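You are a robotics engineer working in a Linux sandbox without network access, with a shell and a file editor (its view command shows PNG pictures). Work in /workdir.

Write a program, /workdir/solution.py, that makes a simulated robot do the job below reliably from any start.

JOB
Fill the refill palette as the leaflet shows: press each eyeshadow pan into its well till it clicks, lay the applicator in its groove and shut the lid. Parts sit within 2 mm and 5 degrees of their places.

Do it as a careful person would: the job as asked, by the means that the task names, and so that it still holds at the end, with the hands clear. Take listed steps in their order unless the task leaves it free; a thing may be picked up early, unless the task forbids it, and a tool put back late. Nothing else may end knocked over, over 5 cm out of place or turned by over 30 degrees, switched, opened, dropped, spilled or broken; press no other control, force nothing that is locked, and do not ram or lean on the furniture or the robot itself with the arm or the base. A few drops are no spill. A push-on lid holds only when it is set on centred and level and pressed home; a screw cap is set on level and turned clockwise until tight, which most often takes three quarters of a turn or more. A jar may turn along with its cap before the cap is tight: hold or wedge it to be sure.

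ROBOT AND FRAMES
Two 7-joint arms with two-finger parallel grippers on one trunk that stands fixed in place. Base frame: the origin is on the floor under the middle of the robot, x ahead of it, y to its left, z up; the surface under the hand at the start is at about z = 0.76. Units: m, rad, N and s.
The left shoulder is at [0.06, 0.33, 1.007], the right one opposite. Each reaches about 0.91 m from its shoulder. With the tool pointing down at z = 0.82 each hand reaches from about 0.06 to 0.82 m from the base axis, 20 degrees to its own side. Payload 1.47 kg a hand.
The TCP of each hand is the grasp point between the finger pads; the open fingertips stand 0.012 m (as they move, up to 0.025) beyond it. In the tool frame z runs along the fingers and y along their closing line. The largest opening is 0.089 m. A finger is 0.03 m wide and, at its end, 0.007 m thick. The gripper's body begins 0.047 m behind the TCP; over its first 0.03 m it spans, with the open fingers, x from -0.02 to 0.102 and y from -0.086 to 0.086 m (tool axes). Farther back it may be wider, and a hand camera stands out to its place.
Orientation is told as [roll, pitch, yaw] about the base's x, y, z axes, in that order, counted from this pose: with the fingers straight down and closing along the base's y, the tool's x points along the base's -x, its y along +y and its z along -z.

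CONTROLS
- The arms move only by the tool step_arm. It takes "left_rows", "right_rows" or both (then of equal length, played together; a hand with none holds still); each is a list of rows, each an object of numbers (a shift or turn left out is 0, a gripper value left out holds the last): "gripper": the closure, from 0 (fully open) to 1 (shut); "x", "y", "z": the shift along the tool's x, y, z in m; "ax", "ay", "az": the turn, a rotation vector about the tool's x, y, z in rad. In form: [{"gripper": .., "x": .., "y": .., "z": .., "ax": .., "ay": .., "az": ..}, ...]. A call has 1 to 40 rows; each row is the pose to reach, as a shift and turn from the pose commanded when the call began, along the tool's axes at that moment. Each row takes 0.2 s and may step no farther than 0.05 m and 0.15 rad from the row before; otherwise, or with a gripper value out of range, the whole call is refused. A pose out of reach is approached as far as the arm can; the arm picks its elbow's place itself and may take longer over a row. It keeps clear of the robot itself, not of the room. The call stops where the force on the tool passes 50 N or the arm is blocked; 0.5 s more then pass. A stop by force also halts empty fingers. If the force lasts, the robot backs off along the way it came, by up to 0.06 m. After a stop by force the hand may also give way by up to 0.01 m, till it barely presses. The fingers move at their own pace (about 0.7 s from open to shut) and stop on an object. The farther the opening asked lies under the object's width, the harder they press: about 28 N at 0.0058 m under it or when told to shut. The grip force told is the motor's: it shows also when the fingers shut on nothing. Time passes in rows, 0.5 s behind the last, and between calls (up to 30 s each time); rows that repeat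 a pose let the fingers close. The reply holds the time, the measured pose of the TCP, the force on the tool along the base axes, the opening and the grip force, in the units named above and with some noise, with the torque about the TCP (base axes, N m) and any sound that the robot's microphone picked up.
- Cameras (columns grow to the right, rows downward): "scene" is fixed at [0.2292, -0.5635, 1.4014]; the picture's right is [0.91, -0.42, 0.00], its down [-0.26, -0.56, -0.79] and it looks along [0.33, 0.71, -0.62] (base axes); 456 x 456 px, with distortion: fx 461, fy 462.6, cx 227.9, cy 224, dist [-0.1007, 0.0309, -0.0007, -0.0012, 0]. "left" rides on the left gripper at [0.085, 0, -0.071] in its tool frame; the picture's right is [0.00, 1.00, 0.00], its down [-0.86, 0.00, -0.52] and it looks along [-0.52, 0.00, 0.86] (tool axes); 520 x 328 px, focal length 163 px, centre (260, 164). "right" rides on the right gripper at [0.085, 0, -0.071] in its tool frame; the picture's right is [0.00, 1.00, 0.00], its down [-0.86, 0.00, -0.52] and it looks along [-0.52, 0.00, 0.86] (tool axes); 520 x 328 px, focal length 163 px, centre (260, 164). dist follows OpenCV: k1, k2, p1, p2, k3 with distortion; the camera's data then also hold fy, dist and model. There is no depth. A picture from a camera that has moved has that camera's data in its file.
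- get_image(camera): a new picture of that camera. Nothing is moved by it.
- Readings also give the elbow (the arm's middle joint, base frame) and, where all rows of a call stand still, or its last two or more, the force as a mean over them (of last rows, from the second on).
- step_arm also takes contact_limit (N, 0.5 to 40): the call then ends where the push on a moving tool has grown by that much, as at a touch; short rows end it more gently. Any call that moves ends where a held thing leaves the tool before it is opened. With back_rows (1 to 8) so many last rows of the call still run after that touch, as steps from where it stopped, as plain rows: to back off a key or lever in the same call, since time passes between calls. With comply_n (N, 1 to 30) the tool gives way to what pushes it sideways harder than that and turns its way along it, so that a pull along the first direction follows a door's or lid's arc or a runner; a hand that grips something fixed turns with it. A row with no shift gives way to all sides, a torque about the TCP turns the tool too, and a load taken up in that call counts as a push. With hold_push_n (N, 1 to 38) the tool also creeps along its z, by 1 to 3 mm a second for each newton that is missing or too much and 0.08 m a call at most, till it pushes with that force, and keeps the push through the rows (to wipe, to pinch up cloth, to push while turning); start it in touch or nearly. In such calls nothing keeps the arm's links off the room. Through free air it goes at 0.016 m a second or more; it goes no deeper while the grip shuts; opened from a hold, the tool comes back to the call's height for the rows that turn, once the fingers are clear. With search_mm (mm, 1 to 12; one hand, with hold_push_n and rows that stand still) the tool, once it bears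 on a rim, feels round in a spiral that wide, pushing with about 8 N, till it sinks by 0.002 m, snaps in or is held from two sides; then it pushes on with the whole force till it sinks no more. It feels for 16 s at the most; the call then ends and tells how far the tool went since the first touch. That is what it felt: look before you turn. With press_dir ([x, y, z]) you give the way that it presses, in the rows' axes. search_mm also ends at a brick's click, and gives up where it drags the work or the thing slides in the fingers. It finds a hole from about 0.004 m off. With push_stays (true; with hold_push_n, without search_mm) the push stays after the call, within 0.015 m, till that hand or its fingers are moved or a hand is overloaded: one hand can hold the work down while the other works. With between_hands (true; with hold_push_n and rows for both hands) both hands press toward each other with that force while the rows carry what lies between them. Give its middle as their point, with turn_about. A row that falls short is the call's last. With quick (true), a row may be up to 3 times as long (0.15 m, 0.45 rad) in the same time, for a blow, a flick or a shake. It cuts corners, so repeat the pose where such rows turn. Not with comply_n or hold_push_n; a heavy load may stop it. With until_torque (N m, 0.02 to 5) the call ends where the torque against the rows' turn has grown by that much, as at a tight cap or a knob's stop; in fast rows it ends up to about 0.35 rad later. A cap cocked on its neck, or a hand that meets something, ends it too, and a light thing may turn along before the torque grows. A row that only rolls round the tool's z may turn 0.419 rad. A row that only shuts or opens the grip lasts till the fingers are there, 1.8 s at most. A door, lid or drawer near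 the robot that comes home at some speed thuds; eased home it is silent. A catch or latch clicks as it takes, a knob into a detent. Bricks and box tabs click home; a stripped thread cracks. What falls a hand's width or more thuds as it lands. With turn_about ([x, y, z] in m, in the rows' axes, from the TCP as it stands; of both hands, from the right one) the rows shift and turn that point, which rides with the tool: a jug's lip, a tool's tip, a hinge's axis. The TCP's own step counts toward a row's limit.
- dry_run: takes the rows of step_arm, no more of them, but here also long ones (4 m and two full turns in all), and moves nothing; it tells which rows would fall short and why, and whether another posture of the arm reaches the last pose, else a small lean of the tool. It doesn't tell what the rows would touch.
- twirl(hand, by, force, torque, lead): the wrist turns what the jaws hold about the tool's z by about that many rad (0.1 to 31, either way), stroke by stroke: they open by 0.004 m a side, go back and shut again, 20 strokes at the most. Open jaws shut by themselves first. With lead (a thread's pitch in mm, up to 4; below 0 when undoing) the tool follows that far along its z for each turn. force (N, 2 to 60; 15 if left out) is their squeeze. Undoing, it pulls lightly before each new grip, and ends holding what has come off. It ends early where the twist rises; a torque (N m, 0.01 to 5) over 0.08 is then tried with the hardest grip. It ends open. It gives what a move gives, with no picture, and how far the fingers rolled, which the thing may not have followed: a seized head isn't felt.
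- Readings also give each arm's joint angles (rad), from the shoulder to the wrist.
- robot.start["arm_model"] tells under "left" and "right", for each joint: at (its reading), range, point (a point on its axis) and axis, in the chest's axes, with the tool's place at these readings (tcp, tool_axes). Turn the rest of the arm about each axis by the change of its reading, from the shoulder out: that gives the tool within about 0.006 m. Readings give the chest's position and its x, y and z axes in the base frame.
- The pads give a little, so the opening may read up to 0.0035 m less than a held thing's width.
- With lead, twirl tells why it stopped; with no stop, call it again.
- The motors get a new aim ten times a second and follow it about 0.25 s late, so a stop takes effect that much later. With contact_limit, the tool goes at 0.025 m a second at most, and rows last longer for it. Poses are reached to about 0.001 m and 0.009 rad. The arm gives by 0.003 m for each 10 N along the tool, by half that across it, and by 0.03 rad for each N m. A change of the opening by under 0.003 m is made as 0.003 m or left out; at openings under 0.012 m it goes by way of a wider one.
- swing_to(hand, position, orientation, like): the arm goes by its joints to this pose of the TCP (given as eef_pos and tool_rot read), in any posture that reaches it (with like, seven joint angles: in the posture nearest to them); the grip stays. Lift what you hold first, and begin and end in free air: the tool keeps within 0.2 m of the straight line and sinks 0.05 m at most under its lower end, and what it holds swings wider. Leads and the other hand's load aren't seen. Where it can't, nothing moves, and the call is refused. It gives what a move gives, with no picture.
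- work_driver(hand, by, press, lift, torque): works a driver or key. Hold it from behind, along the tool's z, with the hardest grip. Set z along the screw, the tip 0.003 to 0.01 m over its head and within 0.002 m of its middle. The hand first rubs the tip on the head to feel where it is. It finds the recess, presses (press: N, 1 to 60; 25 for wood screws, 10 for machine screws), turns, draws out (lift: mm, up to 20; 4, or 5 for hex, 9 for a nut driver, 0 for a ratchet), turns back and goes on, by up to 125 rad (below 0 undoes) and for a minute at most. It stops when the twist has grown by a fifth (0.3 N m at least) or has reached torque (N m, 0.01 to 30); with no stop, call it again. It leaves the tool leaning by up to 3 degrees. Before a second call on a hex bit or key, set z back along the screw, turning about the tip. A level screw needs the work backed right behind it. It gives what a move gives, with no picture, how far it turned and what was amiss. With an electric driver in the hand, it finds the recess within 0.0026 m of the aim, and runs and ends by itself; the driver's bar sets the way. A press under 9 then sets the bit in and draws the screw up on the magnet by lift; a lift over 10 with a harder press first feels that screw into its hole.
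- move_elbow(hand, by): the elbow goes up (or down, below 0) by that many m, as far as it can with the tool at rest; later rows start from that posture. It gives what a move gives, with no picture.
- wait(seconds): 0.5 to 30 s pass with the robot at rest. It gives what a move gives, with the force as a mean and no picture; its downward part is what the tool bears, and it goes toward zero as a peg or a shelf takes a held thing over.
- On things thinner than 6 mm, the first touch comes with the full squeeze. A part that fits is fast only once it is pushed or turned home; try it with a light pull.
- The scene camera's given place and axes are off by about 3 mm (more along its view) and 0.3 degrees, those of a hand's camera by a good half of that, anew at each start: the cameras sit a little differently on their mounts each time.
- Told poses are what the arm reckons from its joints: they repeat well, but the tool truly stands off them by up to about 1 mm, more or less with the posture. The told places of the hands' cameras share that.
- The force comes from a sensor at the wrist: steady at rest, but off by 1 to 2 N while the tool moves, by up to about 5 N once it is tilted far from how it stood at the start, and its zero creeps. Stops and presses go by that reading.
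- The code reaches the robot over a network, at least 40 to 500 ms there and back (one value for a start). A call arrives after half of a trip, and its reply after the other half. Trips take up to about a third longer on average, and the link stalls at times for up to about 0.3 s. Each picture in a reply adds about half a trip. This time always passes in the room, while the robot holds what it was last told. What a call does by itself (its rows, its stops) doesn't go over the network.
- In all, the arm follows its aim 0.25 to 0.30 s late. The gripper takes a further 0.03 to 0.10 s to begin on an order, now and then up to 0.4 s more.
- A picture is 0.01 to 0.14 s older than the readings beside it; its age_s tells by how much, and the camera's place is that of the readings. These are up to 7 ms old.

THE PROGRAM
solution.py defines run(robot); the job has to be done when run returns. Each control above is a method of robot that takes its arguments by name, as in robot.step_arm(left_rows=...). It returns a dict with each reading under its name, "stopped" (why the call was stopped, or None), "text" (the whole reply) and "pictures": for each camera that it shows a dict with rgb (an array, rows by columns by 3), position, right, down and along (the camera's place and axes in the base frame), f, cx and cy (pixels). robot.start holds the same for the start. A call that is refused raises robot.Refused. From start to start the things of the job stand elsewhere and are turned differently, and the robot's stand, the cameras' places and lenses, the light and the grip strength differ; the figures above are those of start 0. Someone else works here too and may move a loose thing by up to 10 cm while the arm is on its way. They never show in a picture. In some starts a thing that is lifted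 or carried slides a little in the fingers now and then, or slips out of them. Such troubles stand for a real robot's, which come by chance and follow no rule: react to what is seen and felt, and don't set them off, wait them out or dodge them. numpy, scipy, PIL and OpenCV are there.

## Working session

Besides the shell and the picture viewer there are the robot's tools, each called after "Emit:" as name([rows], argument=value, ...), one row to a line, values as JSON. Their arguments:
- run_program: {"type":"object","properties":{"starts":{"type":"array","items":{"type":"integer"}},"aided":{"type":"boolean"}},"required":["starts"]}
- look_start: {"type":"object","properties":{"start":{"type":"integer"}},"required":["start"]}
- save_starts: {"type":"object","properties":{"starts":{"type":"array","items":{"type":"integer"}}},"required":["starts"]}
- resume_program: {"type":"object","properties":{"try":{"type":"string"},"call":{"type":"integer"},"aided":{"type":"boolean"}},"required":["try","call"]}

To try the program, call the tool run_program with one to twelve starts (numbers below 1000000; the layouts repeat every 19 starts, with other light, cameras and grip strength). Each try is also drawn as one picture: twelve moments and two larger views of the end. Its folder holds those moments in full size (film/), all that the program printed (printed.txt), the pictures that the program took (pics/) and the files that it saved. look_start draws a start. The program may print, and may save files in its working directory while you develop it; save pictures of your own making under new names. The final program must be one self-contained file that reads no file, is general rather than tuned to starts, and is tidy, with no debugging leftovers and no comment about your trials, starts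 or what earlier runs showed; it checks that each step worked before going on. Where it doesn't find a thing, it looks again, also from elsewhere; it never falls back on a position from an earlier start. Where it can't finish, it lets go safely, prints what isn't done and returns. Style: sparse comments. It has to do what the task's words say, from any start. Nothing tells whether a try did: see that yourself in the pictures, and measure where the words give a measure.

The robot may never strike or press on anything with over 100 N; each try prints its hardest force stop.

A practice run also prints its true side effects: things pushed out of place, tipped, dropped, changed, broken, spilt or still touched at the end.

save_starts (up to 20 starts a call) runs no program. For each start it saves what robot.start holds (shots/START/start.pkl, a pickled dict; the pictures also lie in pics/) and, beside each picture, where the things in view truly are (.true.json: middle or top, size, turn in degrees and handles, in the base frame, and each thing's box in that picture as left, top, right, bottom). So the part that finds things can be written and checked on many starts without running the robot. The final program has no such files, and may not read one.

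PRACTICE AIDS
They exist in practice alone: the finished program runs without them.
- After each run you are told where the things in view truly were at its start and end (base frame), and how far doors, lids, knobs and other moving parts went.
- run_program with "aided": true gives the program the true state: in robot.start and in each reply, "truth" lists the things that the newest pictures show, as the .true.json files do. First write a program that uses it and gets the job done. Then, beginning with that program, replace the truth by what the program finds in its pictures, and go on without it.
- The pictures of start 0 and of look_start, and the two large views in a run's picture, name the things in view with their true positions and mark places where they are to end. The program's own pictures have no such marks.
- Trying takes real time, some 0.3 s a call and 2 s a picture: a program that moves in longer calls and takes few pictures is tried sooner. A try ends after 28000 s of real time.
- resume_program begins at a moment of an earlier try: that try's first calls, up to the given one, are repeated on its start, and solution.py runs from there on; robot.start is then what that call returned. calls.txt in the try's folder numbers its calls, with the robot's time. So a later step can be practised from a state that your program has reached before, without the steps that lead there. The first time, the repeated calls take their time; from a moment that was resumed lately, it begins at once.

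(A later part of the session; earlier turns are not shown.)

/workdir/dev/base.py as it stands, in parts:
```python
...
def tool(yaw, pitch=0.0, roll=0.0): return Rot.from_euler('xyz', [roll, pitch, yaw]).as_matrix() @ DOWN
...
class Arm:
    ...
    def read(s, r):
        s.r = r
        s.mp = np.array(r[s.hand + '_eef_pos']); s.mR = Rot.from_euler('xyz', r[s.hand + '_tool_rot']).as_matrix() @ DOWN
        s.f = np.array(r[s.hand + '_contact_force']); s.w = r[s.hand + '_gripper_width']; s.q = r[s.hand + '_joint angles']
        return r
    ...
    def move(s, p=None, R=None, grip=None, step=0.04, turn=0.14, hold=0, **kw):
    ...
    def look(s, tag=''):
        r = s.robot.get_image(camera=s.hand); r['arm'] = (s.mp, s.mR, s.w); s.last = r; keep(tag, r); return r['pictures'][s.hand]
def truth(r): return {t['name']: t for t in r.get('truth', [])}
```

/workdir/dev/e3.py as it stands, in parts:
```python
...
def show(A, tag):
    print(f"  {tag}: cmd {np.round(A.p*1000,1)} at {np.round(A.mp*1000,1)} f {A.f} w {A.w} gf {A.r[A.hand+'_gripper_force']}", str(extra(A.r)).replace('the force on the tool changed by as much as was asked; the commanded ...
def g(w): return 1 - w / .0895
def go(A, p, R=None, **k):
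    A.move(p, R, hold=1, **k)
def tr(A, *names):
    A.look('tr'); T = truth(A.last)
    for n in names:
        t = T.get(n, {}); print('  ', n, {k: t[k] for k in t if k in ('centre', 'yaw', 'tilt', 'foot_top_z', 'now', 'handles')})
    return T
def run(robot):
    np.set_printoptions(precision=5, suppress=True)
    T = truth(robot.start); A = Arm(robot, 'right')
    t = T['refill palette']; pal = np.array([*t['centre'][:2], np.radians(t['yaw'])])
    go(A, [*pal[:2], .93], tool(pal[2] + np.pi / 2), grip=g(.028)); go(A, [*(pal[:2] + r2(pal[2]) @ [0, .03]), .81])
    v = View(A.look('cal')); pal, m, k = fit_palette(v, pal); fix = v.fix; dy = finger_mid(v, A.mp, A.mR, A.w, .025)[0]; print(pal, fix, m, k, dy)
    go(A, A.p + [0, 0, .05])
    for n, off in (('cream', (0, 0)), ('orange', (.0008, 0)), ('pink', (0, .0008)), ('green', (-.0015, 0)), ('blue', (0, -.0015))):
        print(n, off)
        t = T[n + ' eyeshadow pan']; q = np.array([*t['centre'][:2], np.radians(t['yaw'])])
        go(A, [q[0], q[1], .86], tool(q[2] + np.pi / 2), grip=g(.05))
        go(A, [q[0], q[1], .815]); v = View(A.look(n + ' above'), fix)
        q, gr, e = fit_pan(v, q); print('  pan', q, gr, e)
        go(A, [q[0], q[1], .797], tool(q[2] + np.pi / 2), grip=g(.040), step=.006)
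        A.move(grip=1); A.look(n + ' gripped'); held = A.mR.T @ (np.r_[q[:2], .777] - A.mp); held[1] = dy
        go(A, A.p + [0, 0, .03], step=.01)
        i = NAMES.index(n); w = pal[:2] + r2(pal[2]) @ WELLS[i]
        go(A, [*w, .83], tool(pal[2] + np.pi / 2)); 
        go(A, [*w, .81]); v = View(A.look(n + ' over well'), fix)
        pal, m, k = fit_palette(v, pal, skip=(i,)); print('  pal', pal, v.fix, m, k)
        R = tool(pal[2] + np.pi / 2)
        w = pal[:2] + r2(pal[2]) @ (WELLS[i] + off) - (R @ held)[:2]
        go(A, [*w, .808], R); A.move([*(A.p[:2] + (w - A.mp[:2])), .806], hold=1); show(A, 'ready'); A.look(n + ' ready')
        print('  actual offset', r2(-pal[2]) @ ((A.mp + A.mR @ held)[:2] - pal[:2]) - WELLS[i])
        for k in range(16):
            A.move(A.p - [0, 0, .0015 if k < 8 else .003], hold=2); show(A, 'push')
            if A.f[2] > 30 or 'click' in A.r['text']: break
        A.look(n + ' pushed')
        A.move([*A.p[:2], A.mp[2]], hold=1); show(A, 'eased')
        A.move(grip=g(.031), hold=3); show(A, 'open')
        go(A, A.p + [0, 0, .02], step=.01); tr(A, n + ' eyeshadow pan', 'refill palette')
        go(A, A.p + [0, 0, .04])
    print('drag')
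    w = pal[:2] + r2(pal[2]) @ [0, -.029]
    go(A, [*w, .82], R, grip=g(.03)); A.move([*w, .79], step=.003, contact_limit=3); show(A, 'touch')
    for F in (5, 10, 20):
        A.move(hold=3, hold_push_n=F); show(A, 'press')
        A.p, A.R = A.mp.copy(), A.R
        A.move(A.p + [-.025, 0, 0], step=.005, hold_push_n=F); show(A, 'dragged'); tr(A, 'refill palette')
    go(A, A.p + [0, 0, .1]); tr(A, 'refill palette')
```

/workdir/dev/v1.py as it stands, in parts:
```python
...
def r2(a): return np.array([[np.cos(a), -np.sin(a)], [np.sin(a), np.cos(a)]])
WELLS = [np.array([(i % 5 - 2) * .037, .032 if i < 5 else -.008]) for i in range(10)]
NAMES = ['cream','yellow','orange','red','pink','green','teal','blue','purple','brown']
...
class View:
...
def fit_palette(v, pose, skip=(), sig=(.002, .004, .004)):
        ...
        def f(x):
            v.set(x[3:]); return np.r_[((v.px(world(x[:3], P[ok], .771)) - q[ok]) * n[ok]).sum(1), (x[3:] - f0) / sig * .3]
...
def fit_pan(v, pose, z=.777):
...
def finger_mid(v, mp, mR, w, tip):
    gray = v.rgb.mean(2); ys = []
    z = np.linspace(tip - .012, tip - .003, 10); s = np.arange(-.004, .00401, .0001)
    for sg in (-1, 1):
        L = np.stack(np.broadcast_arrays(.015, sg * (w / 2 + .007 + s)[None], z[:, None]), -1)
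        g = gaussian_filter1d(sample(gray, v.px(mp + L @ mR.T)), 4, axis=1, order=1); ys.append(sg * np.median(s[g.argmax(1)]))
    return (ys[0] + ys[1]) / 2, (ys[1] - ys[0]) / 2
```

Emit:
run_program(starts=[11], aided=true)

```text
start 11: the program ran to its end; ended at 196 s after 185 calls; force stops 0; side effects: none; picture: runs/006_start11/film.png
truly, at the start (base frame, m): refill palette middle [0.602, -0.021, 0.765], turned -88.0 degrees; eyeshadow applicator middle [0.571, 0.205, 0.775], turned -70.0 degrees; cream eyeshadow pan middle [0.647, -0.23, 0.77], turned -82.0 degrees; yellow eyeshadow pan middle [0.604, 0.249, 0.77], turned -60.0 degrees; orange eyeshadow pan middle [0.596, -0.264, 0.77], turned -89.0 degrees; red eyeshadow pan middle [0.646, 0.291, 0.77], turned -81.0 degrees; pink eyeshadow pan middle [0.652, -0.284, 0.77], turned -75.0 degrees; green eyeshadow pan middle [0.643, -0.175, 0.77], turned -89.0 degrees; teal eyeshadow pan middle [0.665, 0.239, 0.77], turned -74.0 degrees; blue eyeshadow pan middle [0.591, -0.204, 0.77], turned -96.0 degrees; purple eyeshadow pan middle [0.624, 0.192, 0.77], turned -81.0 degrees; brown eyeshadow pan middle [0.684, 0.187, 0.77], turned -67.0 degrees; right refill tray middle [0.599, -0.234, 0.765], turned -85.0 degrees; left refill tray middle [0.62, 0.223, 0.765], turned -70.0 degrees; refill palette lid middle [0.682, -0.019, 0.823], turned to 105.0 degrees (shut 0.0, open 105.0); stopwatch lanyard middle [0.583, -0.389, 0.763]
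truly, at the end (base frame, m): refill palette middle [0.588, -0.017, 0.765], turned -83.0 degrees; eyeshadow applicator middle [0.571, 0.205, 0.775], turned -70.0 degrees; cream eyeshadow pan middle [0.611, 0.061, 0.773], turned -83.0 degrees; yellow eyeshadow pan middle [0.604, 0.249, 0.77], turned -60.0 degrees; orange eyeshadow pan middle [0.62, -0.013, 0.773], turned -83.0 degrees; red eyeshadow pan middle [0.646, 0.291, 0.77], turned -81.0 degrees; pink eyeshadow pan middle [0.628, -0.086, 0.773], turned -83.0 degrees; green eyeshadow pan middle [0.571, 0.056, 0.772], turned -84.0 degrees; teal eyeshadow pan middle [0.665, 0.239, 0.77], turned -74.0 degrees; blue eyeshadow pan middle [0.58, -0.018, 0.773], turned -83.0 degrees; purple eyeshadow pan middle [0.624, 0.192, 0.77], turned -81.0 degrees; brown eyeshadow pan middle [0.684, 0.187, 0.77], turned -67.0 degrees; refill palette lid middle [0.667, -0.007, 0.823], turned to 105.0 degrees (shut 0.0, open 105.0); right refill tray middle [0.599, -0.234, 0.765], turned -85.0 degrees; left refill tray middle [0.62, 0.223, 0.765], turned -70.0 degrees; leaflet middle [0.823, -0.126, 0.893], turned -90.0 degrees
truly, parts that move: refill palette lid turns from 0 (shut) to 105 (open) degrees: 105 at the start, 104.7 to 105 on the way, 105 at the end
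  6.5] w 0.0281 gf 22.0 []
  push: cmd [590. -21. 797.] at [590.8 -19.9 802.7] f [-0.1 -0.7  8.3] w 0.0281 gf 22.1 []
  push: cmd [590.  -21.  795.5] at [590.9 -19.9 802.6] f [-1.4 -2.  11.7] w 0.0281 gf 22.0 []
  push: cmd [590. -21. 794.] at [591.  -19.9 802.6] f [-2.1 -2.6 13.4] w 0.0281 gf 21.9 []
  push: cmd [590. -21. 791.] at [591.8 -20.2 798.2] f [-0.5 -1.5 11.8] w 0.0281 gf 21.2 ['heard: snap']
  push: cmd [590. -21. 788.] at [591.8 -20.1 798.2] f [-2.8 -3.  16.7] w 0.0281 gf 21.9 []
  push: cmd [590. -21. 785.] at [591.9 -20.1 798.1] f [-5.1 -5.  21.7] w 0.0281 gf 21.5 []
  push: cmd [590. -21. 782.] at [591.9 -20.  798. ] f [-6.2 -5.3 25.8] w 0.0281 gf 21.7 []
  push: cmd [590. -21. 779.] at [592.5 -20.2 796.3] f [-6.6 -6.  27.9] w 0.0281 gf 21.7 []
  push: cmd [590. -21. 776.] at [592.5 -20.2 796.3] f [-8.2 -8.  32.4] w 0.0281 gf 21.3 []
  eased: cmd [590.  -21.  796.3] at [589.9 -20.7 796.4] f [2.6 0.7 0.5] w 0.0281 gf 21.6 []
  open: cmd [590.  -21.  796.3] at [589.4 -20.7 796.1] f [0.1 0.2 0.3] w 0.0313 gf 0.0 []
   blue eyeshadow pan {'centre': [0.591, -0.021, 0.773], 'yaw': -87.0, 'tilt': 0, 'foot_top_z': [0.766, 0.779]}
   refill palette {'centre': [0.599, -0.02, 0.765], 'yaw': -87.0, 'tilt': 0, 'foot_top_z': [0.76, 0.771]}
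drag
  touch: cmd [570.6 -21.2 795.8] at [570.6 -21.2 795.8] f [0.4 0.1 0.5] w 0.0313 gf 0.0 ["stopped in row 10 (right hand): touch"]
  press: cmd [570.6 -21.2 795.8] at [570.6 -21.1 795.7] f [-1.6 -0.6  6.6] w 0.0307 gf 0.0 []
  dragged: cmd [545.6 -21.1 795.7] at [546.6 -20.9 795.8] f [ 2.3 -0.1  5.3] w 0.0313 gf 0.2 []
   refill palette {'centre': [0.588, -0.017, 0.765], 'yaw': -83.0, 'tilt': 0, 'foot_top_z': [0.76, 0.771]}
  press: cmd [545.6 -21.1 795.7] at [546.6 -20.7 795.7] f [ 0.3 -1.9 10.7] w 0.0316 gf 1.0 []
  dragged: cmd [521.6 -20.7 795.7] at [525.4 -21.6 795.8] f [ 5.8 -0.5  9.7] w 0.0313 gf 0.2 []
   refill palette {'centre': [0.588, -0.017, 0.765], 'yaw': -83.0, 'tilt': 0, 'foot_top_z': [0.76, 0.771]}
  press: cmd [521.6 -20.7 795.7] at [525.2 -20.7 795.4] f [ 0.4 -3.5 21. ] w 0.0328 gf 3.0 []
  dragged: cmd [512.3 -18.9 791.9] at [512.3 -18.9 791.9] f [ 0.   0.  -0.2] w 0.0287 gf 0.1 ['stopped in row 6 (right hand): the held thing left the tool; the commanded pose is now the measured one']
   refill palette {'centre': [0.588, -0.017, 0.765], 'yaw': -83.0, 'tilt': 0, 'foot_top_z': [0.76, 0.771]}
   refill palette {'centre': [0.588, -0.017, 0.765], 'yaw': -83.0, 'tilt': 0, 'foot_top_z': [0.76, 0.771]}
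```

```bash
cd /workdir; cut -c1-260 $(ls -d runs/* | tail -1)/printed.txt
```

```text
[ 0.60067 -0.02184 -1.53904] [ 0.00272  0.00378 -0.00258] 0.10792663770827235 488 -0.00042499999999999916
cream (0, 0)
  pan [ 0.64553 -0.23033 -1.42984] -0.0004395506960175563 0.2040034687227977
  pal [ 0.60143 -0.02199 -1.53681] [ 0.00222 -0.00251 -0.00092] 0.20310998966479038 496
  ready: cmd [631.5  52.9 806. ] at [630.7  53.3 805.7] f [0. 0. 0.] w 0.0281 gf 22.1 []
  actual offset [ 0.00022 -0.00067]
  push: cmd [631.5  52.9 804.5] at [630.7  53.2 804.9] f [0.1 0.1 0. ] w 0.0281 gf 21.9 []
  push: cmd [631.5  52.9 803. ] at [630.8  53.1 802.5] f [ 0.1  0.1 -0.1] w 0.0281 gf 21.8 []
  push: cmd [631.5  52.9 801.5] at [630.9  53.3 802.1] f [0.4 0.5 1.1] w 0.0281 gf 21.8 []
  push: cmd [631.5  52.9 800. ] at [630.9  53.4 802. ] f [-1.1 -0.4  3.4] w 0.0281 gf 21.6 []
  push: cmd [631.5  52.9 798.5] at [630.9  53.4 802. ] f [-3.  -1.6  6.5] w 0.0281 gf 22.0 []
  push: cmd [631.5  52.9 797. ] at [631.1  53.6 798.7] f [-1.3 -0.5  3.5] w 0.0281 gf 22.4 ['heard: snap']
  push: cmd [631.5  52.9 795.5] at [631.1  53.6 798.7] f [-1.8 -1.4  5.4] w 0.0281 gf 22.1 []
  push: cmd [631.5  52.9 794. ] at [631.2  53.7 798.7] f [-3.3 -2.3  8. ] w 0.0281 gf 21.2 []
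  push: cmd [631.5  52.9 791. ] at [631.3  53.7 798.7] f [-5.5 -3.8 12.2] w 0.0281 gf 21.5 []
  push: cmd [631.5  52.9 788. ] at [631.4  53.8 798.7] f [-5.7 -3.6 15.5] w 0.0281 gf 21.4 []
  push: cmd [631.5  52.9 785. ] at [631.5  53.9 798.7] f [-8.  -5.1 19.5] w 0.0281 gf 22.0 []
  push: cmd [631.5  52.9 782. ] at [631.7  54.2 798.6] f [-10.2  -6.6  23.7] w 0.0281 gf 21.9 []
  push: cmd [631.5  52.9 779. ] at [632.2  54.4 798.1] f [-11.   -7.3  25.5] w 0.0281 gf 22.2 []
  push: cmd [631.5  52.9 776. ] at [633.   54.3 796.4] f [-12.   -8.1  27.5] w 0.0281 gf 21.8 []
  push: cmd [631.5  52.9 773. ] at [633.   54.3 796.3] f [-14.6  -9.7  31.4] w 0.0281 gf 21.8 []
  eased: cmd [631.5  52.9 796.3] at [631.7  53.7 796.5] f [1.4 1.3 0.6] w 0.0281 gf 21.9 []
  open: cmd [631.5  52.9 796.3] at [630.6  53.  796.1] f [-0.8 -0.4  0.4] w 0.0313 gf 0.2 []
   cream eyeshadow pan {'centre': [0.632, 0.054, 0.773], 'yaw': -88.0, 'tilt': 0, 'foot_top_z': [0.766, 0.779]}
   refill palette {'centre': [0.602, -0.021, 0.765], 'yaw': -88.0, 'tilt': 0, 'foot_top_z': [0.76, 0.771]}
orange (0.0008, 0)
  pan [ 0.59445 -0.26462 -1.54377] -0.0005164981453422601 0.1044829688418247
  pal [ 0.60098 -0.02238 -1.53647] [ 0.00248 -0.00099 -0.00056] 0.11020400765668775 458
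  ready: cmd [632.7 -21.3 806. ] at [632.9 -20.6 805.6] f [ 0.1  0.1 -0.1] w 0.0281 gf 22.4 []
  actual offset [-0.00026  0.00022]
  push: cmd [632.7 -21.3 804.5] at [632.7 -20.7 804.6] f [0.1 0.  0. ] w 0.0281 gf 21.7 []
  push: cmd [632.7 -21.3 803. ] at [632.9 -21.  802.5] f [0.1 0.  0. ] w 0.0281 gf 22.1 []
  push: cmd [632.7 -21.3 801.5] at [633.  -20.9 802.6] f [-0.5 -0.4  2.4] w 0.0281 gf 21.6 []
  push: cmd [632.7 -21.3 800. ] at [632.5 -20.9 800.2] f [0.3 0.1 0.5] w 0.0281 gf 22.0 []
  push: cmd [632.7 -21.3 798.5] at [632.7 -20.7 800.2] f [-0.5 -0.2  3.1] w 0.0281 gf 21.9 []
  push: cmd [632.7 -21.3 797. ] at [632.8 -20.6 800.1] f [-1.9 -1.1  5. ] w 0.0281 gf 21.9 []
  push: cmd [632.7 -21.3 795.5] at [632.8 -20.6 800.1] f [-2.2 -0.7  7.1] w 0.0281 gf 21.7 []
  push: cmd [632.7 -21.3 794. ] at [632.8 -20.6 800.1] f [-3.  -1.2  8.7] w 0.0281 gf 22.3 []
  push: cmd [632.7 -21.3 791. ] at [632.9 -20.4 800. ] f [-5.3 -2.4 13.1] w 0.0281 gf 21.7 []
  push: cmd [632.7 -21.3 788. ] at [633.  -20.2 799.9] f [-7.8 -3.8 17.5] w 0.0281 gf 22.1 []
  push: cmd [632.7 -21.3 785. ] at [632.8 -20.  798.8] f [-10.4  -5.5  21.6] w 0.0281 gf 21.9 ['heard: snap']
  push: cmd [632.7 -21.3 782. ] at [633.1 -19.9 798.6] f [-11.7  -6.3  24.9] w 0.0281 gf 21.7 []
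  push: cmd [632.7 -21.3 779. ] at [634.2 -19.8 797.2] f [-10.4  -6.6  25.8] w 0.0281 gf 21.6 []
  push: cmd [632.7 -21.3 776. ] at [634.5 -19.6 796.3] f [-12.2  -6.9  28.7] w 0.0281 gf 22.2 []
  push: cmd [632.7 -21.3 773. ] at [634.5 -19.6 796.3] f [-13.6  -8.6  32.8] w 0.0281 gf 21.7 []
  eased: cmd [632.7 -21.3 796.3] at [632.5 -20.6 796.2] f [1.7 0.8 0.4] w 0.0281 gf 21.7 []
  open: cmd [632.7 -21.3 796.3] at [632.4 -20.6 796.2] f [-1.   0.3  0.2] w 0.0313 gf 0.0 []
   orange eyeshadow pan {'centre': [0.633, -0.021, 0.773], 'yaw': -88.0, 'tilt': 0, 'foot_top_z': [0.766, 0.779]}
   refill palette {'centre': [0.601, -0.022, 0.765], 'yaw': -88.0, 'tilt': 0, 'foot_top_z': [0.76, 0.771]}
pink (0, 0.0008)
  pan [ 0.65089 -0.28519 -1.29267] -0.00036441662543365355 0.13300560759961508
  pal [ 0.59972 -0.02254 -1.53717] [ 0.00268  0.00203 -0.0014 ] 0.09854960115670652 457
  ready: cmd [634.8 -94.9 806. ] at [634.5 -94.9 805.6] f [0.1 0.1 0.2] w 0.0281 gf 21.6 []
  actual offset [-0.00015  0.00046]
  push: cmd [634.8 -94.9 804.5] at [634.7 -94.8 804.5] f [0.2 0.1 0.1] w 0.0281 gf 21.5 []
  push: cmd [634.8 -94.9 803. ] at [634.6 -94.7 802.5] f [0.2 0.  0.1] w 0.0281 gf 21.7 []
  push: cmd [634.8 -94.9 801.5] at [634.6 -94.6 802.2] f [-0.1  0.2  1.8] w 0.0281 gf 21.9 []
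  push: cmd [634.8 -94.9 800. ] at [634.6 -94.5 802.1] f [-1.3 -0.4  4.1] w 0.0281 gf 22.7 []
  push: cmd [634.8 -94.9 798.5] at [634.6 -94.6 799.8] f [-2.2 -0.9  8.4] w 0.0281 gf 22.0 []
  push: cmd [634.8 -94.9 797. ] at [634.8 -94.5 799.9] f [-2.2 -0.8  6.3] w 0.0281 gf 22.0 []
  push: cmd [634.8 -94.9 795.5] at [634.8 -94.5 799.8] f [-3.  -1.3  7.9] w 0.0281 gf 22.1 []
  push: cmd [634.8 -94.9 794. ] at [634.9 -94.4 799.8] f [-4.8 -2.1 11. ] w 0.0281 gf 22.4 []
  push: cmd [634.8 -94.9 791. ] at [635.1 -94.2 799.6] f [-7.3 -3.4 15.8] w 0.0281 gf 21.6 []
  push: cmd [634.8 -94.9 788. ] at [635.2 -94.  799.5] f [-7.8 -3.2 18.5] w 0.0281 gf 21.9 []
  push: cmd [634.8 -94.9 785. ] at [635.3 -94.2 798.4] f [-9.9 -5.4 23.4] w 0.0281 gf 22.2 ['heard: snap']
  push: cmd [634.8 -94.9 782. ] at [635.5 -94.1 798.2] f [-10.7  -5.3  26.3] w 0.0281 gf 21.5 []
  push: cmd [634.8 -94.9 779. ] at [636.4 -93.9 796.4] f [-11.   -5.4  27.8] w 0.0281 gf 22.1 []
  push: cmd [634.8 -94.9 776. ] at [636.5 -93.9 796.3] f [-13.4  -7.3  32.5] w 0.0281 gf 21.5 []
  eased: cmd [634.8 -94.9 796.3] at [635.2 -94.3 796.3] f [2.4 0.5 0.8] w 0.0281 gf 21.6 []
  open: cmd [634.8 -94.9 796.3] at [634.1 -94.1 796.1] f [-1.1  0.5  0.3] w 0.0313 gf 0.0 []
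   pink eyeshadow pan {'centre': [0.636, -0.094, 0.773], 'yaw': -88.0, 'tilt': 0, 'foot_top_z': [0.766, 0.779]}
   refill palette {'centre': [0.601, -0.021, 0.765], 'yaw': -88.0, 'tilt': 0, 'foot_top_z': [0.76, 0.771]}
green (-0.0015, 0)
  pan [ 0.64111 -0.17533 -1.53955] -0.0005330105213258096 0.0978369339521225
  pal [ 0.59981 -0.02233 -1.53235] [0.00175 0.0008  0.00385] 0.17625115211912426 382
  ready: cmd [589.2  53.  806. ] at [588.6  53.4 806.1] f [0.1 0.2 0.2] w 0.0281 gf 21.6 []
  actual offset [-0.00164 -0.00032]
  push: cmd [589.2  53.  804.5] at [588.4  53.4 804. ] f [0.  0.  0.1] w 0.0281 gf 22.0 []
  push: cmd [589.2  53.  803. ] at [588.8  53.6 803.3] f [0.1 0.  0.3] w 0.0281 gf 22.0 []
  push: cmd [589.2  53.  801.5] at [588.8  53.6 803.2] f [-1.  -1.2  3.5] w 0.0281 gf 21.9 []
  push: cmd [589.2  53.  800. ] at [588.9  53.6 803.2] f [-1.8 -1.9  5.1] w 0.0281 gf 22.2 []
  push: cmd [589.2  53.  798.5] at [589.1  53.5 803.1] f [-3.5 -3.4  8.3] w 0.0281 gf 22.0 []
  push: cmd [589.2  53.  797. ] at [589.2  53.6 803. ] f [-4.2 -3.9  9.8] w 0.0281 gf 22.3 []
  push: cmd [589.2  53.  795.5] at [589.2  53.6 803.1] f [-5.  -4.8 11.4] w 0.0281 gf 22.1 []
  push: cmd [589.2  53.  794. ] at [589.4  53.5 802.9] f [-5.  -4.5 13.4] w 0.0281 gf 22.1 []
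  push: cmd [589.2  53.  791. ] at [590.   53.4 802. ] f [-4.8 -5.8 16.6] w 0.0281 gf 21.5 []
  push: cmd [589.2  53.  788. ] at [590.1  53.5 802. ] f [-7.2 -7.  20.9] w 0.0281 gf 21.9 []
  push: cmd [589.2  53.  785. ] at [590.3  53.7 801.9] f [-9.2 -8.6 25.4] w 0.0281 gf 22.1 []
  push: cmd [589.2  53.  782. ] at [591.8  54.5 796.3] f [-3.3 -4.3 20.1] w 0.0281 gf 21.9 []
  push: cmd [589.2  53.  779. ] at [591.8  54.3 796.2] f [-3.8 -6.4 23.8] w 0.0281 gf 21.5 ['heard: snap']
  push: cmd [589.2  53.  776. ] at [591.8  54.3 796.1] f [-6.  -8.3 28.4] w 0.0281 gf 21.2 []
  push: cmd [589.2  53.  773. ] at [591.8  54.3 796.1] f [ -8.2 -10.4  32.9] w 0.0281 gf 21.6 []
  eased: cmd [589.2  53.  796.1] at [588.5  53.6 796.2] f [0.7 0.2 0.5] w 0.0281 gf 22.3 ['heard: pop']
  open: cmd [589.2  53.  796.1] at [588.6  53.6 796.2] f [0.  0.1 0.2] w 0.0313 gf 0.0 ['heard: snap']
   green eyeshadow pan {'centre': [0.589, 0.054, 0.772], 'yaw': -88.0, 'tilt': 0, 'foot_top_z': [0.766, 0.779]}
   refill palette {'centre': [0.601, -0.02, 0.765], 'yaw': -87.0, 'tilt': 0, 'foot_top_z': [0.76, 0.771]}
blue (0, -0.0015)
  pan [ 0.5897  -0.20468 -1.66621] -0.000525217292391012 0.15977184540813957
  pal [ 0.59974 -0.02057 -1.51997] [ 0.00258  0.00192 -0.00204] 0.11073149430065488 318
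  ready: cmd [590. -21. 806.] at [589.6 -20.4 805.6] f [-0.2  0.   0.1] w 0.0281 gf 22.2 []
  actual offset [-0.00022 -0.00171]
  push: cmd [590.  -21.  804.5] at [589.6 -20.4 804.6] f [0.  0.2 0.1] w 0.0281 gf 22.0 []
  push: cmd [590. -21. 803.] at [589.8 -20.4 803.7] f [-0.3 -0.3  2.5] w 0.0281 gf 21.8 []
  push: cmd [590.  -21.  801.5] at [589.9 -20.4 803.7] f [-0.9 -0.7  4.3] w 0.0281 gf 21.6 []
  push: cmd [590. -21. 800.] at [590.6 -19.9 803.3] f [ 0.8 -0.9  9.9] w 0.0281 gf 22.0 []
  push: cmd [590.  -21.  798.5] at [590.7 -19.8 802.7] f [0.9 0.  6.5] w 0.0281 gf 22.0 []
  push: cmd [590. -21. 797.] at [590.8 -19.9 802.7] f [-0.1 -0.7  8.3] w 0.0281 gf 22.1 []
  push: cmd [590.  -21.  795.5] at [590.9 -19.9 802.6] f [-1.4 -2.  11.7] w 0.0281 gf 22.0 []
  push: cmd [590. -21. 794.] at [591.  -19.9 802.6] f [-2.1 -2.6 13.4] w 0.0281 gf 21.9 []
  push: cmd [590. -21. 791.] at [591.8 -20.2 798.2] f [-0.5 -1.5 11.8] w 0.0281 gf 21.2 ['heard: snap']
  push: cmd [590. -21. 788.] at [591.8 -20.1 798.2] f [-2.8 -3.  16.7] w 0.0281 gf 21.9 []
  push: cmd [590. -21. 785.] at [591.9 -20.1 798.1] f [-5.1 -5.  21.7] w 0.0281 gf 21.5 []
  push: cmd [590. -21. 782.] at [591.9 -20.  798. ] f [-6.2 -5.3 25.8] w 0.0281 gf 21.7 []
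  push: cmd [590. -21. 779.] at [592.5 -20.2 796.3] f [-6.6 -6.  27.9] w 0.0281 gf 21.7 []
  push: cmd [590. -21. 776.] at [592.5 -20.2 796.3] f [-8.2 -8.  32.4] w 0.0281 gf 21.3 []
  eased: cmd [590.  -21.  796.3] at [589.9 -20.7 796.4] f [2.6 0.7 0.5] w 0.0281 gf 21.6 []
  open: cmd [590.  -21.  796.3] at [589.4 -20.7 796.1] f [0.1 0.2 0.3] w 0.0313 gf 0.0 []
   blue eyeshadow pan {'centre': [0.591, -0.021, 0.773], 'yaw': -87.0, 'tilt': 0, 'foot_top_z': [0.766, 0.779]}
   refill palette {'centre': [0.599, -0.02, 0.765], 'yaw': -87.0, 'tilt': 0, 'foot_top_z': [0.76, 0.771]}
drag
  touch: cmd [570.6 -21.2 795.8] at [570.6 -21.2 795.8] f [0.4 0.1 0.5] w 0.0313 gf 0.0 ["stopped in row 10 (right hand): touch"]
  press: cmd [570.6 -21.2 795.8] at [570.6 -21.1 795.7] f [-1.6 -0.6  6.6] w 0.0307 gf 0.0 []
  dragged: cmd [545.6 -21.1 795.7] at [546.6 -20.9 795.8] f [ 2.3 -0.1  5.3] w 0.0313 gf 0.2 []
   refill palette {'centre': [0.588, -0.017, 0.765], 'yaw': -83.0, 'tilt': 0, 'foot_top_z': [0.76, 0.771]}
  press: cmd [545.6 -21.1 795.7] at [546.6 -20.7 795.7] f [ 0.3 -1.9 10.7] w 0.0316 gf 1.0 []
  dragged: cmd [521.6 -20.7 795.7] at [525.4 -21.6 795.8] f [ 5.8 -0.5  9.7] w 0.0313 gf 0.2 []
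   refill palette {'centre': [0.588, -0.017, 0.765], 'yaw': -83.0, 'tilt': 0, 'foot_top_z': [0.76, 0.771]}
  press: cmd [521.6 -20.7 795.7] at [525.2 -20.7 795.4] f [ 0.4 -3.5 21. ] w 0.0328 gf 3.0 []
  dragged: cmd [512.3 -18.9 791.9] at [512.3 -18.9 791.9] f [ 0.   0.  -0.2] w 0.0287 gf 0.1 ['stopped in row 6 (right hand): the held thing left the tool; the commanded pose is now the measured one']
   refill palette {'centre': [0.588, -0.017, 0.765], 'yaw': -83.0, 'tilt': 0, 'foot_top_z': [0.76, 0.771]}
   refill palette {'centre': [0.588, -0.017, 0.765], 'yaw': -83.0, 'tilt': 0, 'foot_top_z': [0.76, 0.771]}
```

```bash
cd /workdir; python3 - <<'E'
s=open('dev/e3.py').read()
head=s[:s.index("def run(")]
body='''
def run(robot):
    np.set_printoptions(precision=5, suppress=True)
    T = truth(robot.start); A = Arm(robot, 'left')
    t = T['refill palette']; pal = np.array([*t['centre'][:2], np.radians(t['yaw'])])
    at = lambda x, y: pal[:2] + r2(pal[2]) @ [x, y]
    go(A, [*pal[:2], .93], tool(pal[2] + np.pi / 2), grip=g(.028)); go(A, [*at(0, .03), .81])
    v = View(A.look('cal')); pal, m, k = fit_palette(v, pal); fix = v.fix; dy = finger_mid(v, A.mp, A.mR, A.w, .025)[0]; print(pal, fix, m, k, dy)
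    print('pinch')
    go(A, [*at(0, -.052), .83], grip=g(.0125)); go(A, A.p, tool(pal[2] + np.pi)); go(A, [*at(0, -.0525), .805]); A.look('pinch above')
    A.move([*A.p[:2], .7925], step=.003, contact_limit=3); show(A, 'down'); A.move(grip=1); show(A, 'pinched'); A.look('pinched')
    A.move(A.p + [-.07, 0, 0], step=.008, hold=1); show(A, 'slid'); A.move(grip=g(.0125), hold=2); show(A, 'open'); go(A, A.p + [0, 0, .04], step=.01)
    T = tr(A, 'refill palette', 'refill palette lid'); t = T['refill palette']; pal = np.array([*t['centre'][:2], np.radians(t['yaw'])])
    go(A, A.p, tool(pal[2] + np.pi / 2)); T = truth(robot.start)
    for n, off in (('yellow', (0, 0)), ('red', (.0012, .0005)), ('teal', (0, .002)), ('purple', (-.0025, 0)), ('brown', (.002, -.0025))):
        print(n, off)
        t = T[n + ' eyeshadow pan']; q = np.array([*t['centre'][:2], np.radians(t['yaw'])])
        go(A, [q[0], q[1], .86], tool(q[2] + np.pi / 2), grip=g(.05))
        go(A, [q[0], q[1], .815]); v = View(A.look(n + ' above'), fix)
        q, gr, e = fit_pan(v, q); print('  pan', q, gr, e)
        go(A, [q[0], q[1], .797], tool(q[2] + np.pi / 2), grip=g(.040), step=.006)
        A.move(grip=1); A.look(n + ' gripped'); held = A.mR.T @ (np.r_[q[:2], .777] - A.mp); held[1] = dy
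        go(A, A.p + [0, 0, .03], step=.01)
        i = NAMES.index(n); w = at(*WELLS[i])
        go(A, [*w, .83], tool(pal[2] + np.pi / 2)); 
        go(A, [*w, .81]); v = View(A.look(n + ' over well'), fix)
        pal, m, k = fit_palette(v, pal, skip=(i,)); print('  pal', pal, v.fix, m, k)
        R = tool(pal[2] + np.pi / 2)
        w = pal[:2] + r2(pal[2]) @ (WELLS[i] + off) - (R @ held)[:2]
        go(A, [*w, .808], R); A.move([*(A.p[:2] + (w - A.mp[:2])), .806], hold=1); show(A, 'ready'); A.look(n + ' ready')
        print('  actual offset', r2(-pal[2]) @ ((A.mp + A.mR @ held)[:2] - pal[:2]) - WELLS[i])
        t0 = A.r['clock']; A.move(hold=9, hold_push_n=24, search_mm=4); show(A, 'search'); print('  took', A.r['clock'] - t0)
        A.p = A.mp.copy(); A.move(hold=1); show(A, 'still'); A.look(n + ' pushed')
        A.move(grip=g(.031), hold=3); show(A, 'open'); A.p = A.mp.copy()
        go(A, A.p + [0, 0, .02], step=.01); tr(A, n + ' eyeshadow pan', 'refill palette')
        go(A, A.p + [0, 0, .04])
    print('applicator')
    t = T['eyeshadow applicator']; q = np.array([*t['centre'][:2], np.radians(t['yaw'])])
    go(A, [q[0] + .05, q[1], .86], tool(q[2] + np.pi / 2), grip=g(.05)); go(A, [q[0] + .05, q[1], .815]); A.look('app side')
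    go(A, [q[0], q[1], .83], tool(q[2] + np.pi), grip=g(.024)); A.look('app above')
    go(A, [q[0], q[1], .7985], step=.006); show(A, 'down'); A.move(grip=1); show(A, 'grip'); A.look('app gripped')
    go(A, A.p + [0, 0, .03], step=.01); A.look('app lifted')
    w = at(0, -.042); go(A, [*w, .83], tool(pal[2] + np.pi)); go(A, [*w, .806]); A.look('app over')
    A.move([*w, .79], step=.002, contact_limit=2); show(A, 'app down'); tr(A, 'eyeshadow applicator', 'refill palette')
    A.move(grip=g(A.w + .004), hold=4); show(A, 'open'); go(A, A.p + [0, 0, .03], step=.01); tr(A, 'eyeshadow applicator', 'refill palette')
    print('lid')
    go(A, [*at(0, -.02), .84], tool(pal[2] + np.pi / 2), grip=1); A.look('filled')
    go(A, [*at(0, 0), .93]); go(A, [*at(0, .12), .93]); A.look('lid top'); go(A, [*at(0, .12), .885]); show(A, 'behind')
    for a in (110, 100, 90, 80, 70, 55, 40, 25, 15, 8):
        c, s = np.cos(np.radians(a)), np.sin(np.radians(a)); r, th = .095, .012
        A.move([*at(0, .056 - r * c + th * s + .015), .771 + r * s + th * c + .025], step=.008, hold=1); show(A, f'arc {a}'); tr(A, 'refill palette lid')
    A.move([*at(0, -.038), A.p[2]], hold=1)
    for k in range(16):
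        A.move(A.p - [0, 0, .003], hold=2); show(A, 'push')
        if A.f[2] > 25 or 'heard' in A.r['text']: break
    go(A, A.p + [0, 0, .05]); tr(A, 'refill palette lid', 'refill palette', 'eyeshadow applicator'); go(A, A.p + [0, 0, .1]); A.look('end')
'''
open('dev/e4.py','w').write(head+body)
E
cat dev/base.py dev/v1.py dev/e4.py > solution.py
```

```text
(no output)
```

Emit:
run_program(starts=[11], aided=true)

```text
start 11: the program ran to its end; ended at 262 s after 178 calls; force stops 0; side effects: none; picture: runs/007_start11/film.png
truly, at the start (base frame, m): refill palette middle [0.602, -0.021, 0.765], turned -88.0 degrees; eyeshadow applicator middle [0.571, 0.205, 0.775], turned -70.0 degrees; cream eyeshadow pan middle [0.647, -0.23, 0.77], turned -82.0 degrees; yellow eyeshadow pan middle [0.604, 0.249, 0.77], turned -60.0 degrees; orange eyeshadow pan middle [0.596, -0.264, 0.77], turned -89.0 degrees; red eyeshadow pan middle [0.646, 0.291, 0.77], turned -81.0 degrees; pink eyeshadow pan middle [0.652, -0.284, 0.77], turned -75.0 degrees; green eyeshadow pan middle [0.643, -0.175, 0.77], turned -89.0 degrees; teal eyeshadow pan middle [0.665, 0.239, 0.77], turned -74.0 degrees; blue eyeshadow pan middle [0.591, -0.204, 0.77], turned -96.0 degrees; purple eyeshadow pan middle [0.624, 0.192, 0.77], turned -81.0 degrees; brown eyeshadow pan middle [0.684, 0.187, 0.77], turned -67.0 degrees; right refill tray middle [0.599, -0.234, 0.765], turned -85.0 degrees; left refill tray middle [0.62, 0.223, 0.765], turned -70.0 degrees; refill palette lid middle [0.682, -0.019, 0.823], turned to 105.0 degrees (shut 0.0, open 105.0); stopwatch lanyard middle [0.583, -0.389, 0.763]
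truly, at the end (base frame, m): refill palette middle [0.477, -0.141, 0.765], turned -123.0 degrees; eyeshadow applicator middle [0.583, 0.208, 0.775], turned -72.0 degrees; cream eyeshadow pan middle [0.646, -0.285, 0.77], turned -68.0 degrees; yellow eyeshadow pan middle [0.524, -0.128, 0.774], turned -123.0 degrees; orange eyeshadow pan middle [0.604, -0.33, 0.77], turned -76.0 degrees; red eyeshadow pan middle [0.574, -0.051, 0.766], turned -90.0 degrees; pink eyeshadow pan middle [0.663, -0.337, 0.77], turned -60.0 degrees; green eyeshadow pan middle [0.631, -0.233, 0.77], turned -76.0 degrees; teal eyeshadow pan middle [0.53, 0.007, 0.766], turned -87.0 degrees; blue eyeshadow pan middle [0.587, -0.273, 0.77], turned -83.0 degrees; purple eyeshadow pan middle [0.603, 0.275, 0.77], turned -83.0 degrees; brown eyeshadow pan middle [0.521, -0.1, 0.783], turned -89.0 degrees; refill palette lid middle [0.544, -0.185, 0.823], turned to 105.0 degrees (shut 0.0, open 105.0); left refill tray middle [0.62, 0.223, 0.765], turned -70.0 degrees; right refill tray middle [0.601, -0.302, 0.765], turned -72.0 degrees; leaflet middle [0.823, -0.126, 0.893], turned -90.0 degrees
truly, parts that move: refill palette lid turns from 0 (shut) to 105 (open) degrees: 105 at the start, 103.9 to 105 on the way, 105 at the end
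palette lid {'centre': [0.544, -0.185, 0.823], 'handles': [[0.551, -0.19, 0.881]], 'now': 105.0}
  arc 40: cmd [542.9 -24.9 866.3] at [542.  -24.7 866.3] f [-0.3 -0.1 -0.2] w 0.0 gf 17.7 []
   refill palette lid {'centre': [0.544, -0.185, 0.823], 'handles': [[0.551, -0.19, 0.881]], 'now': 105.0}
  arc 25: cmd [526.9 -25.1 847. ] at [526.8 -25.5 847.5] f [-0.7 -0.2  0.2] w 0.0 gf 17.3 []
   refill palette lid {'centre': [0.544, -0.185, 0.823], 'handles': [[0.551, -0.19, 0.881]], 'now': 105.0}
  arc 15: cmd [519.3 -25.3 832.2] at [519.1 -26.  832.7] f [-0.6 -0.1  0. ] w 0.0 gf 18.0 []
   refill palette lid {'centre': [0.544, -0.185, 0.823], 'handles': [[0.551, -0.19, 0.881]], 'now': 105.0}
  arc 8: cmd [515.5 -25.3 821.1] at [515.4 -25.1 821.1] f [-0.4  0.2 -0.2] w 0.0 gf 17.8 []
   refill palette lid {'centre': [0.544, -0.185, 0.823], 'handles': [[0.551, -0.19, 0.881]], 'now': 105.0}
  push: cmd [498.9 -25.6 818.1] at [498.8 -25.6 818. ] f [-0.7  0.   0.1] w 0.0 gf 17.7 []
  push: cmd [498.9 -25.6 815.1] at [498.9 -25.6 815. ] f [-0.7 -0.3  0. ] w 0.0 gf 18.0 []
  push: cmd [498.9 -25.6 812.1] at [498.8 -25.6 812. ] f [-0.5 -0.3 -0.2] w 0.0 gf 18.7 []
  push: cmd [498.9 -25.6 809.1] at [499.1 -25.7 808.9] f [-0.5  0.1  0. ] w 0.0 gf 17.5 []
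  push: cmd [498.9 -25.6 806.1] at [499.4 -25.8 806. ] f [-0.7  0.   0.2] w 0.0 gf 17.6 []
  push: cmd [498.9 -25.6 803.1] at [499.1 -25.8 803.3] f [-0.5 -0.1  0. ] w 0.0 gf 18.0 []
  push: cmd [498.9 -25.6 800.1] at [499.3 -26.  800.1] f [-0.1 -0.1  0. ] w 0.0 gf 17.6 []
  push: cmd [498.9 -25.6 797.1] at [498.6 -25.5 797.1] f [-0.6  0.   0. ] w 0.0 gf 17.6 []
  push: cmd [498.9 -25.6 794.1] at [499.  -25.3 795.1] f [-0.4  0.7  2.3] w 0.0 gf 17.8 []
  push: cmd [498.9 -25.6 791.1] at [499.1 -25.3 795.1] f [-3.   2.6  7.4] w 0.0 gf 18.1 []
  push: cmd [498.9 -25.6 788.1] at [499.1 -25.3 795. ] f [-5.4  4.7 13. ] w 0.0 gf 18.0 []
  push: cmd [498.9 -25.6 785.1] at [499.2 -25.3 794.9] f [-7.5  6.9 18.4] w 0.0 gf 18.0 []
  push: cmd [498.9 -25.6 782.1] at [499.3 -25.4 794.8] f [-9.9  8.8 23.9] w 0.0 gf 18.0 []
  push: cmd [498.9 -25.6 779.1] at [499.4 -25.4 794.8] f [-12.1  10.9  29.2] w 0.0 gf 17.4 []
   refill palette lid {'centre': [0.544, -0.185, 0.823], 'handles': [[0.551, -0.19, 0.881]], 'now': 105.0}
   refill palette {'centre': [0.477, -0.141, 0.765], 'yaw': -123.0, 'tilt': 0, 'foot_top_z': [0.76, 0.771]}
   eyeshadow applicator {'centre': [0.583, 0.208, 0.775], 'yaw': -72.0, 'tilt': 0, 'foot_top_z': [0.771, 0.78]}
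```

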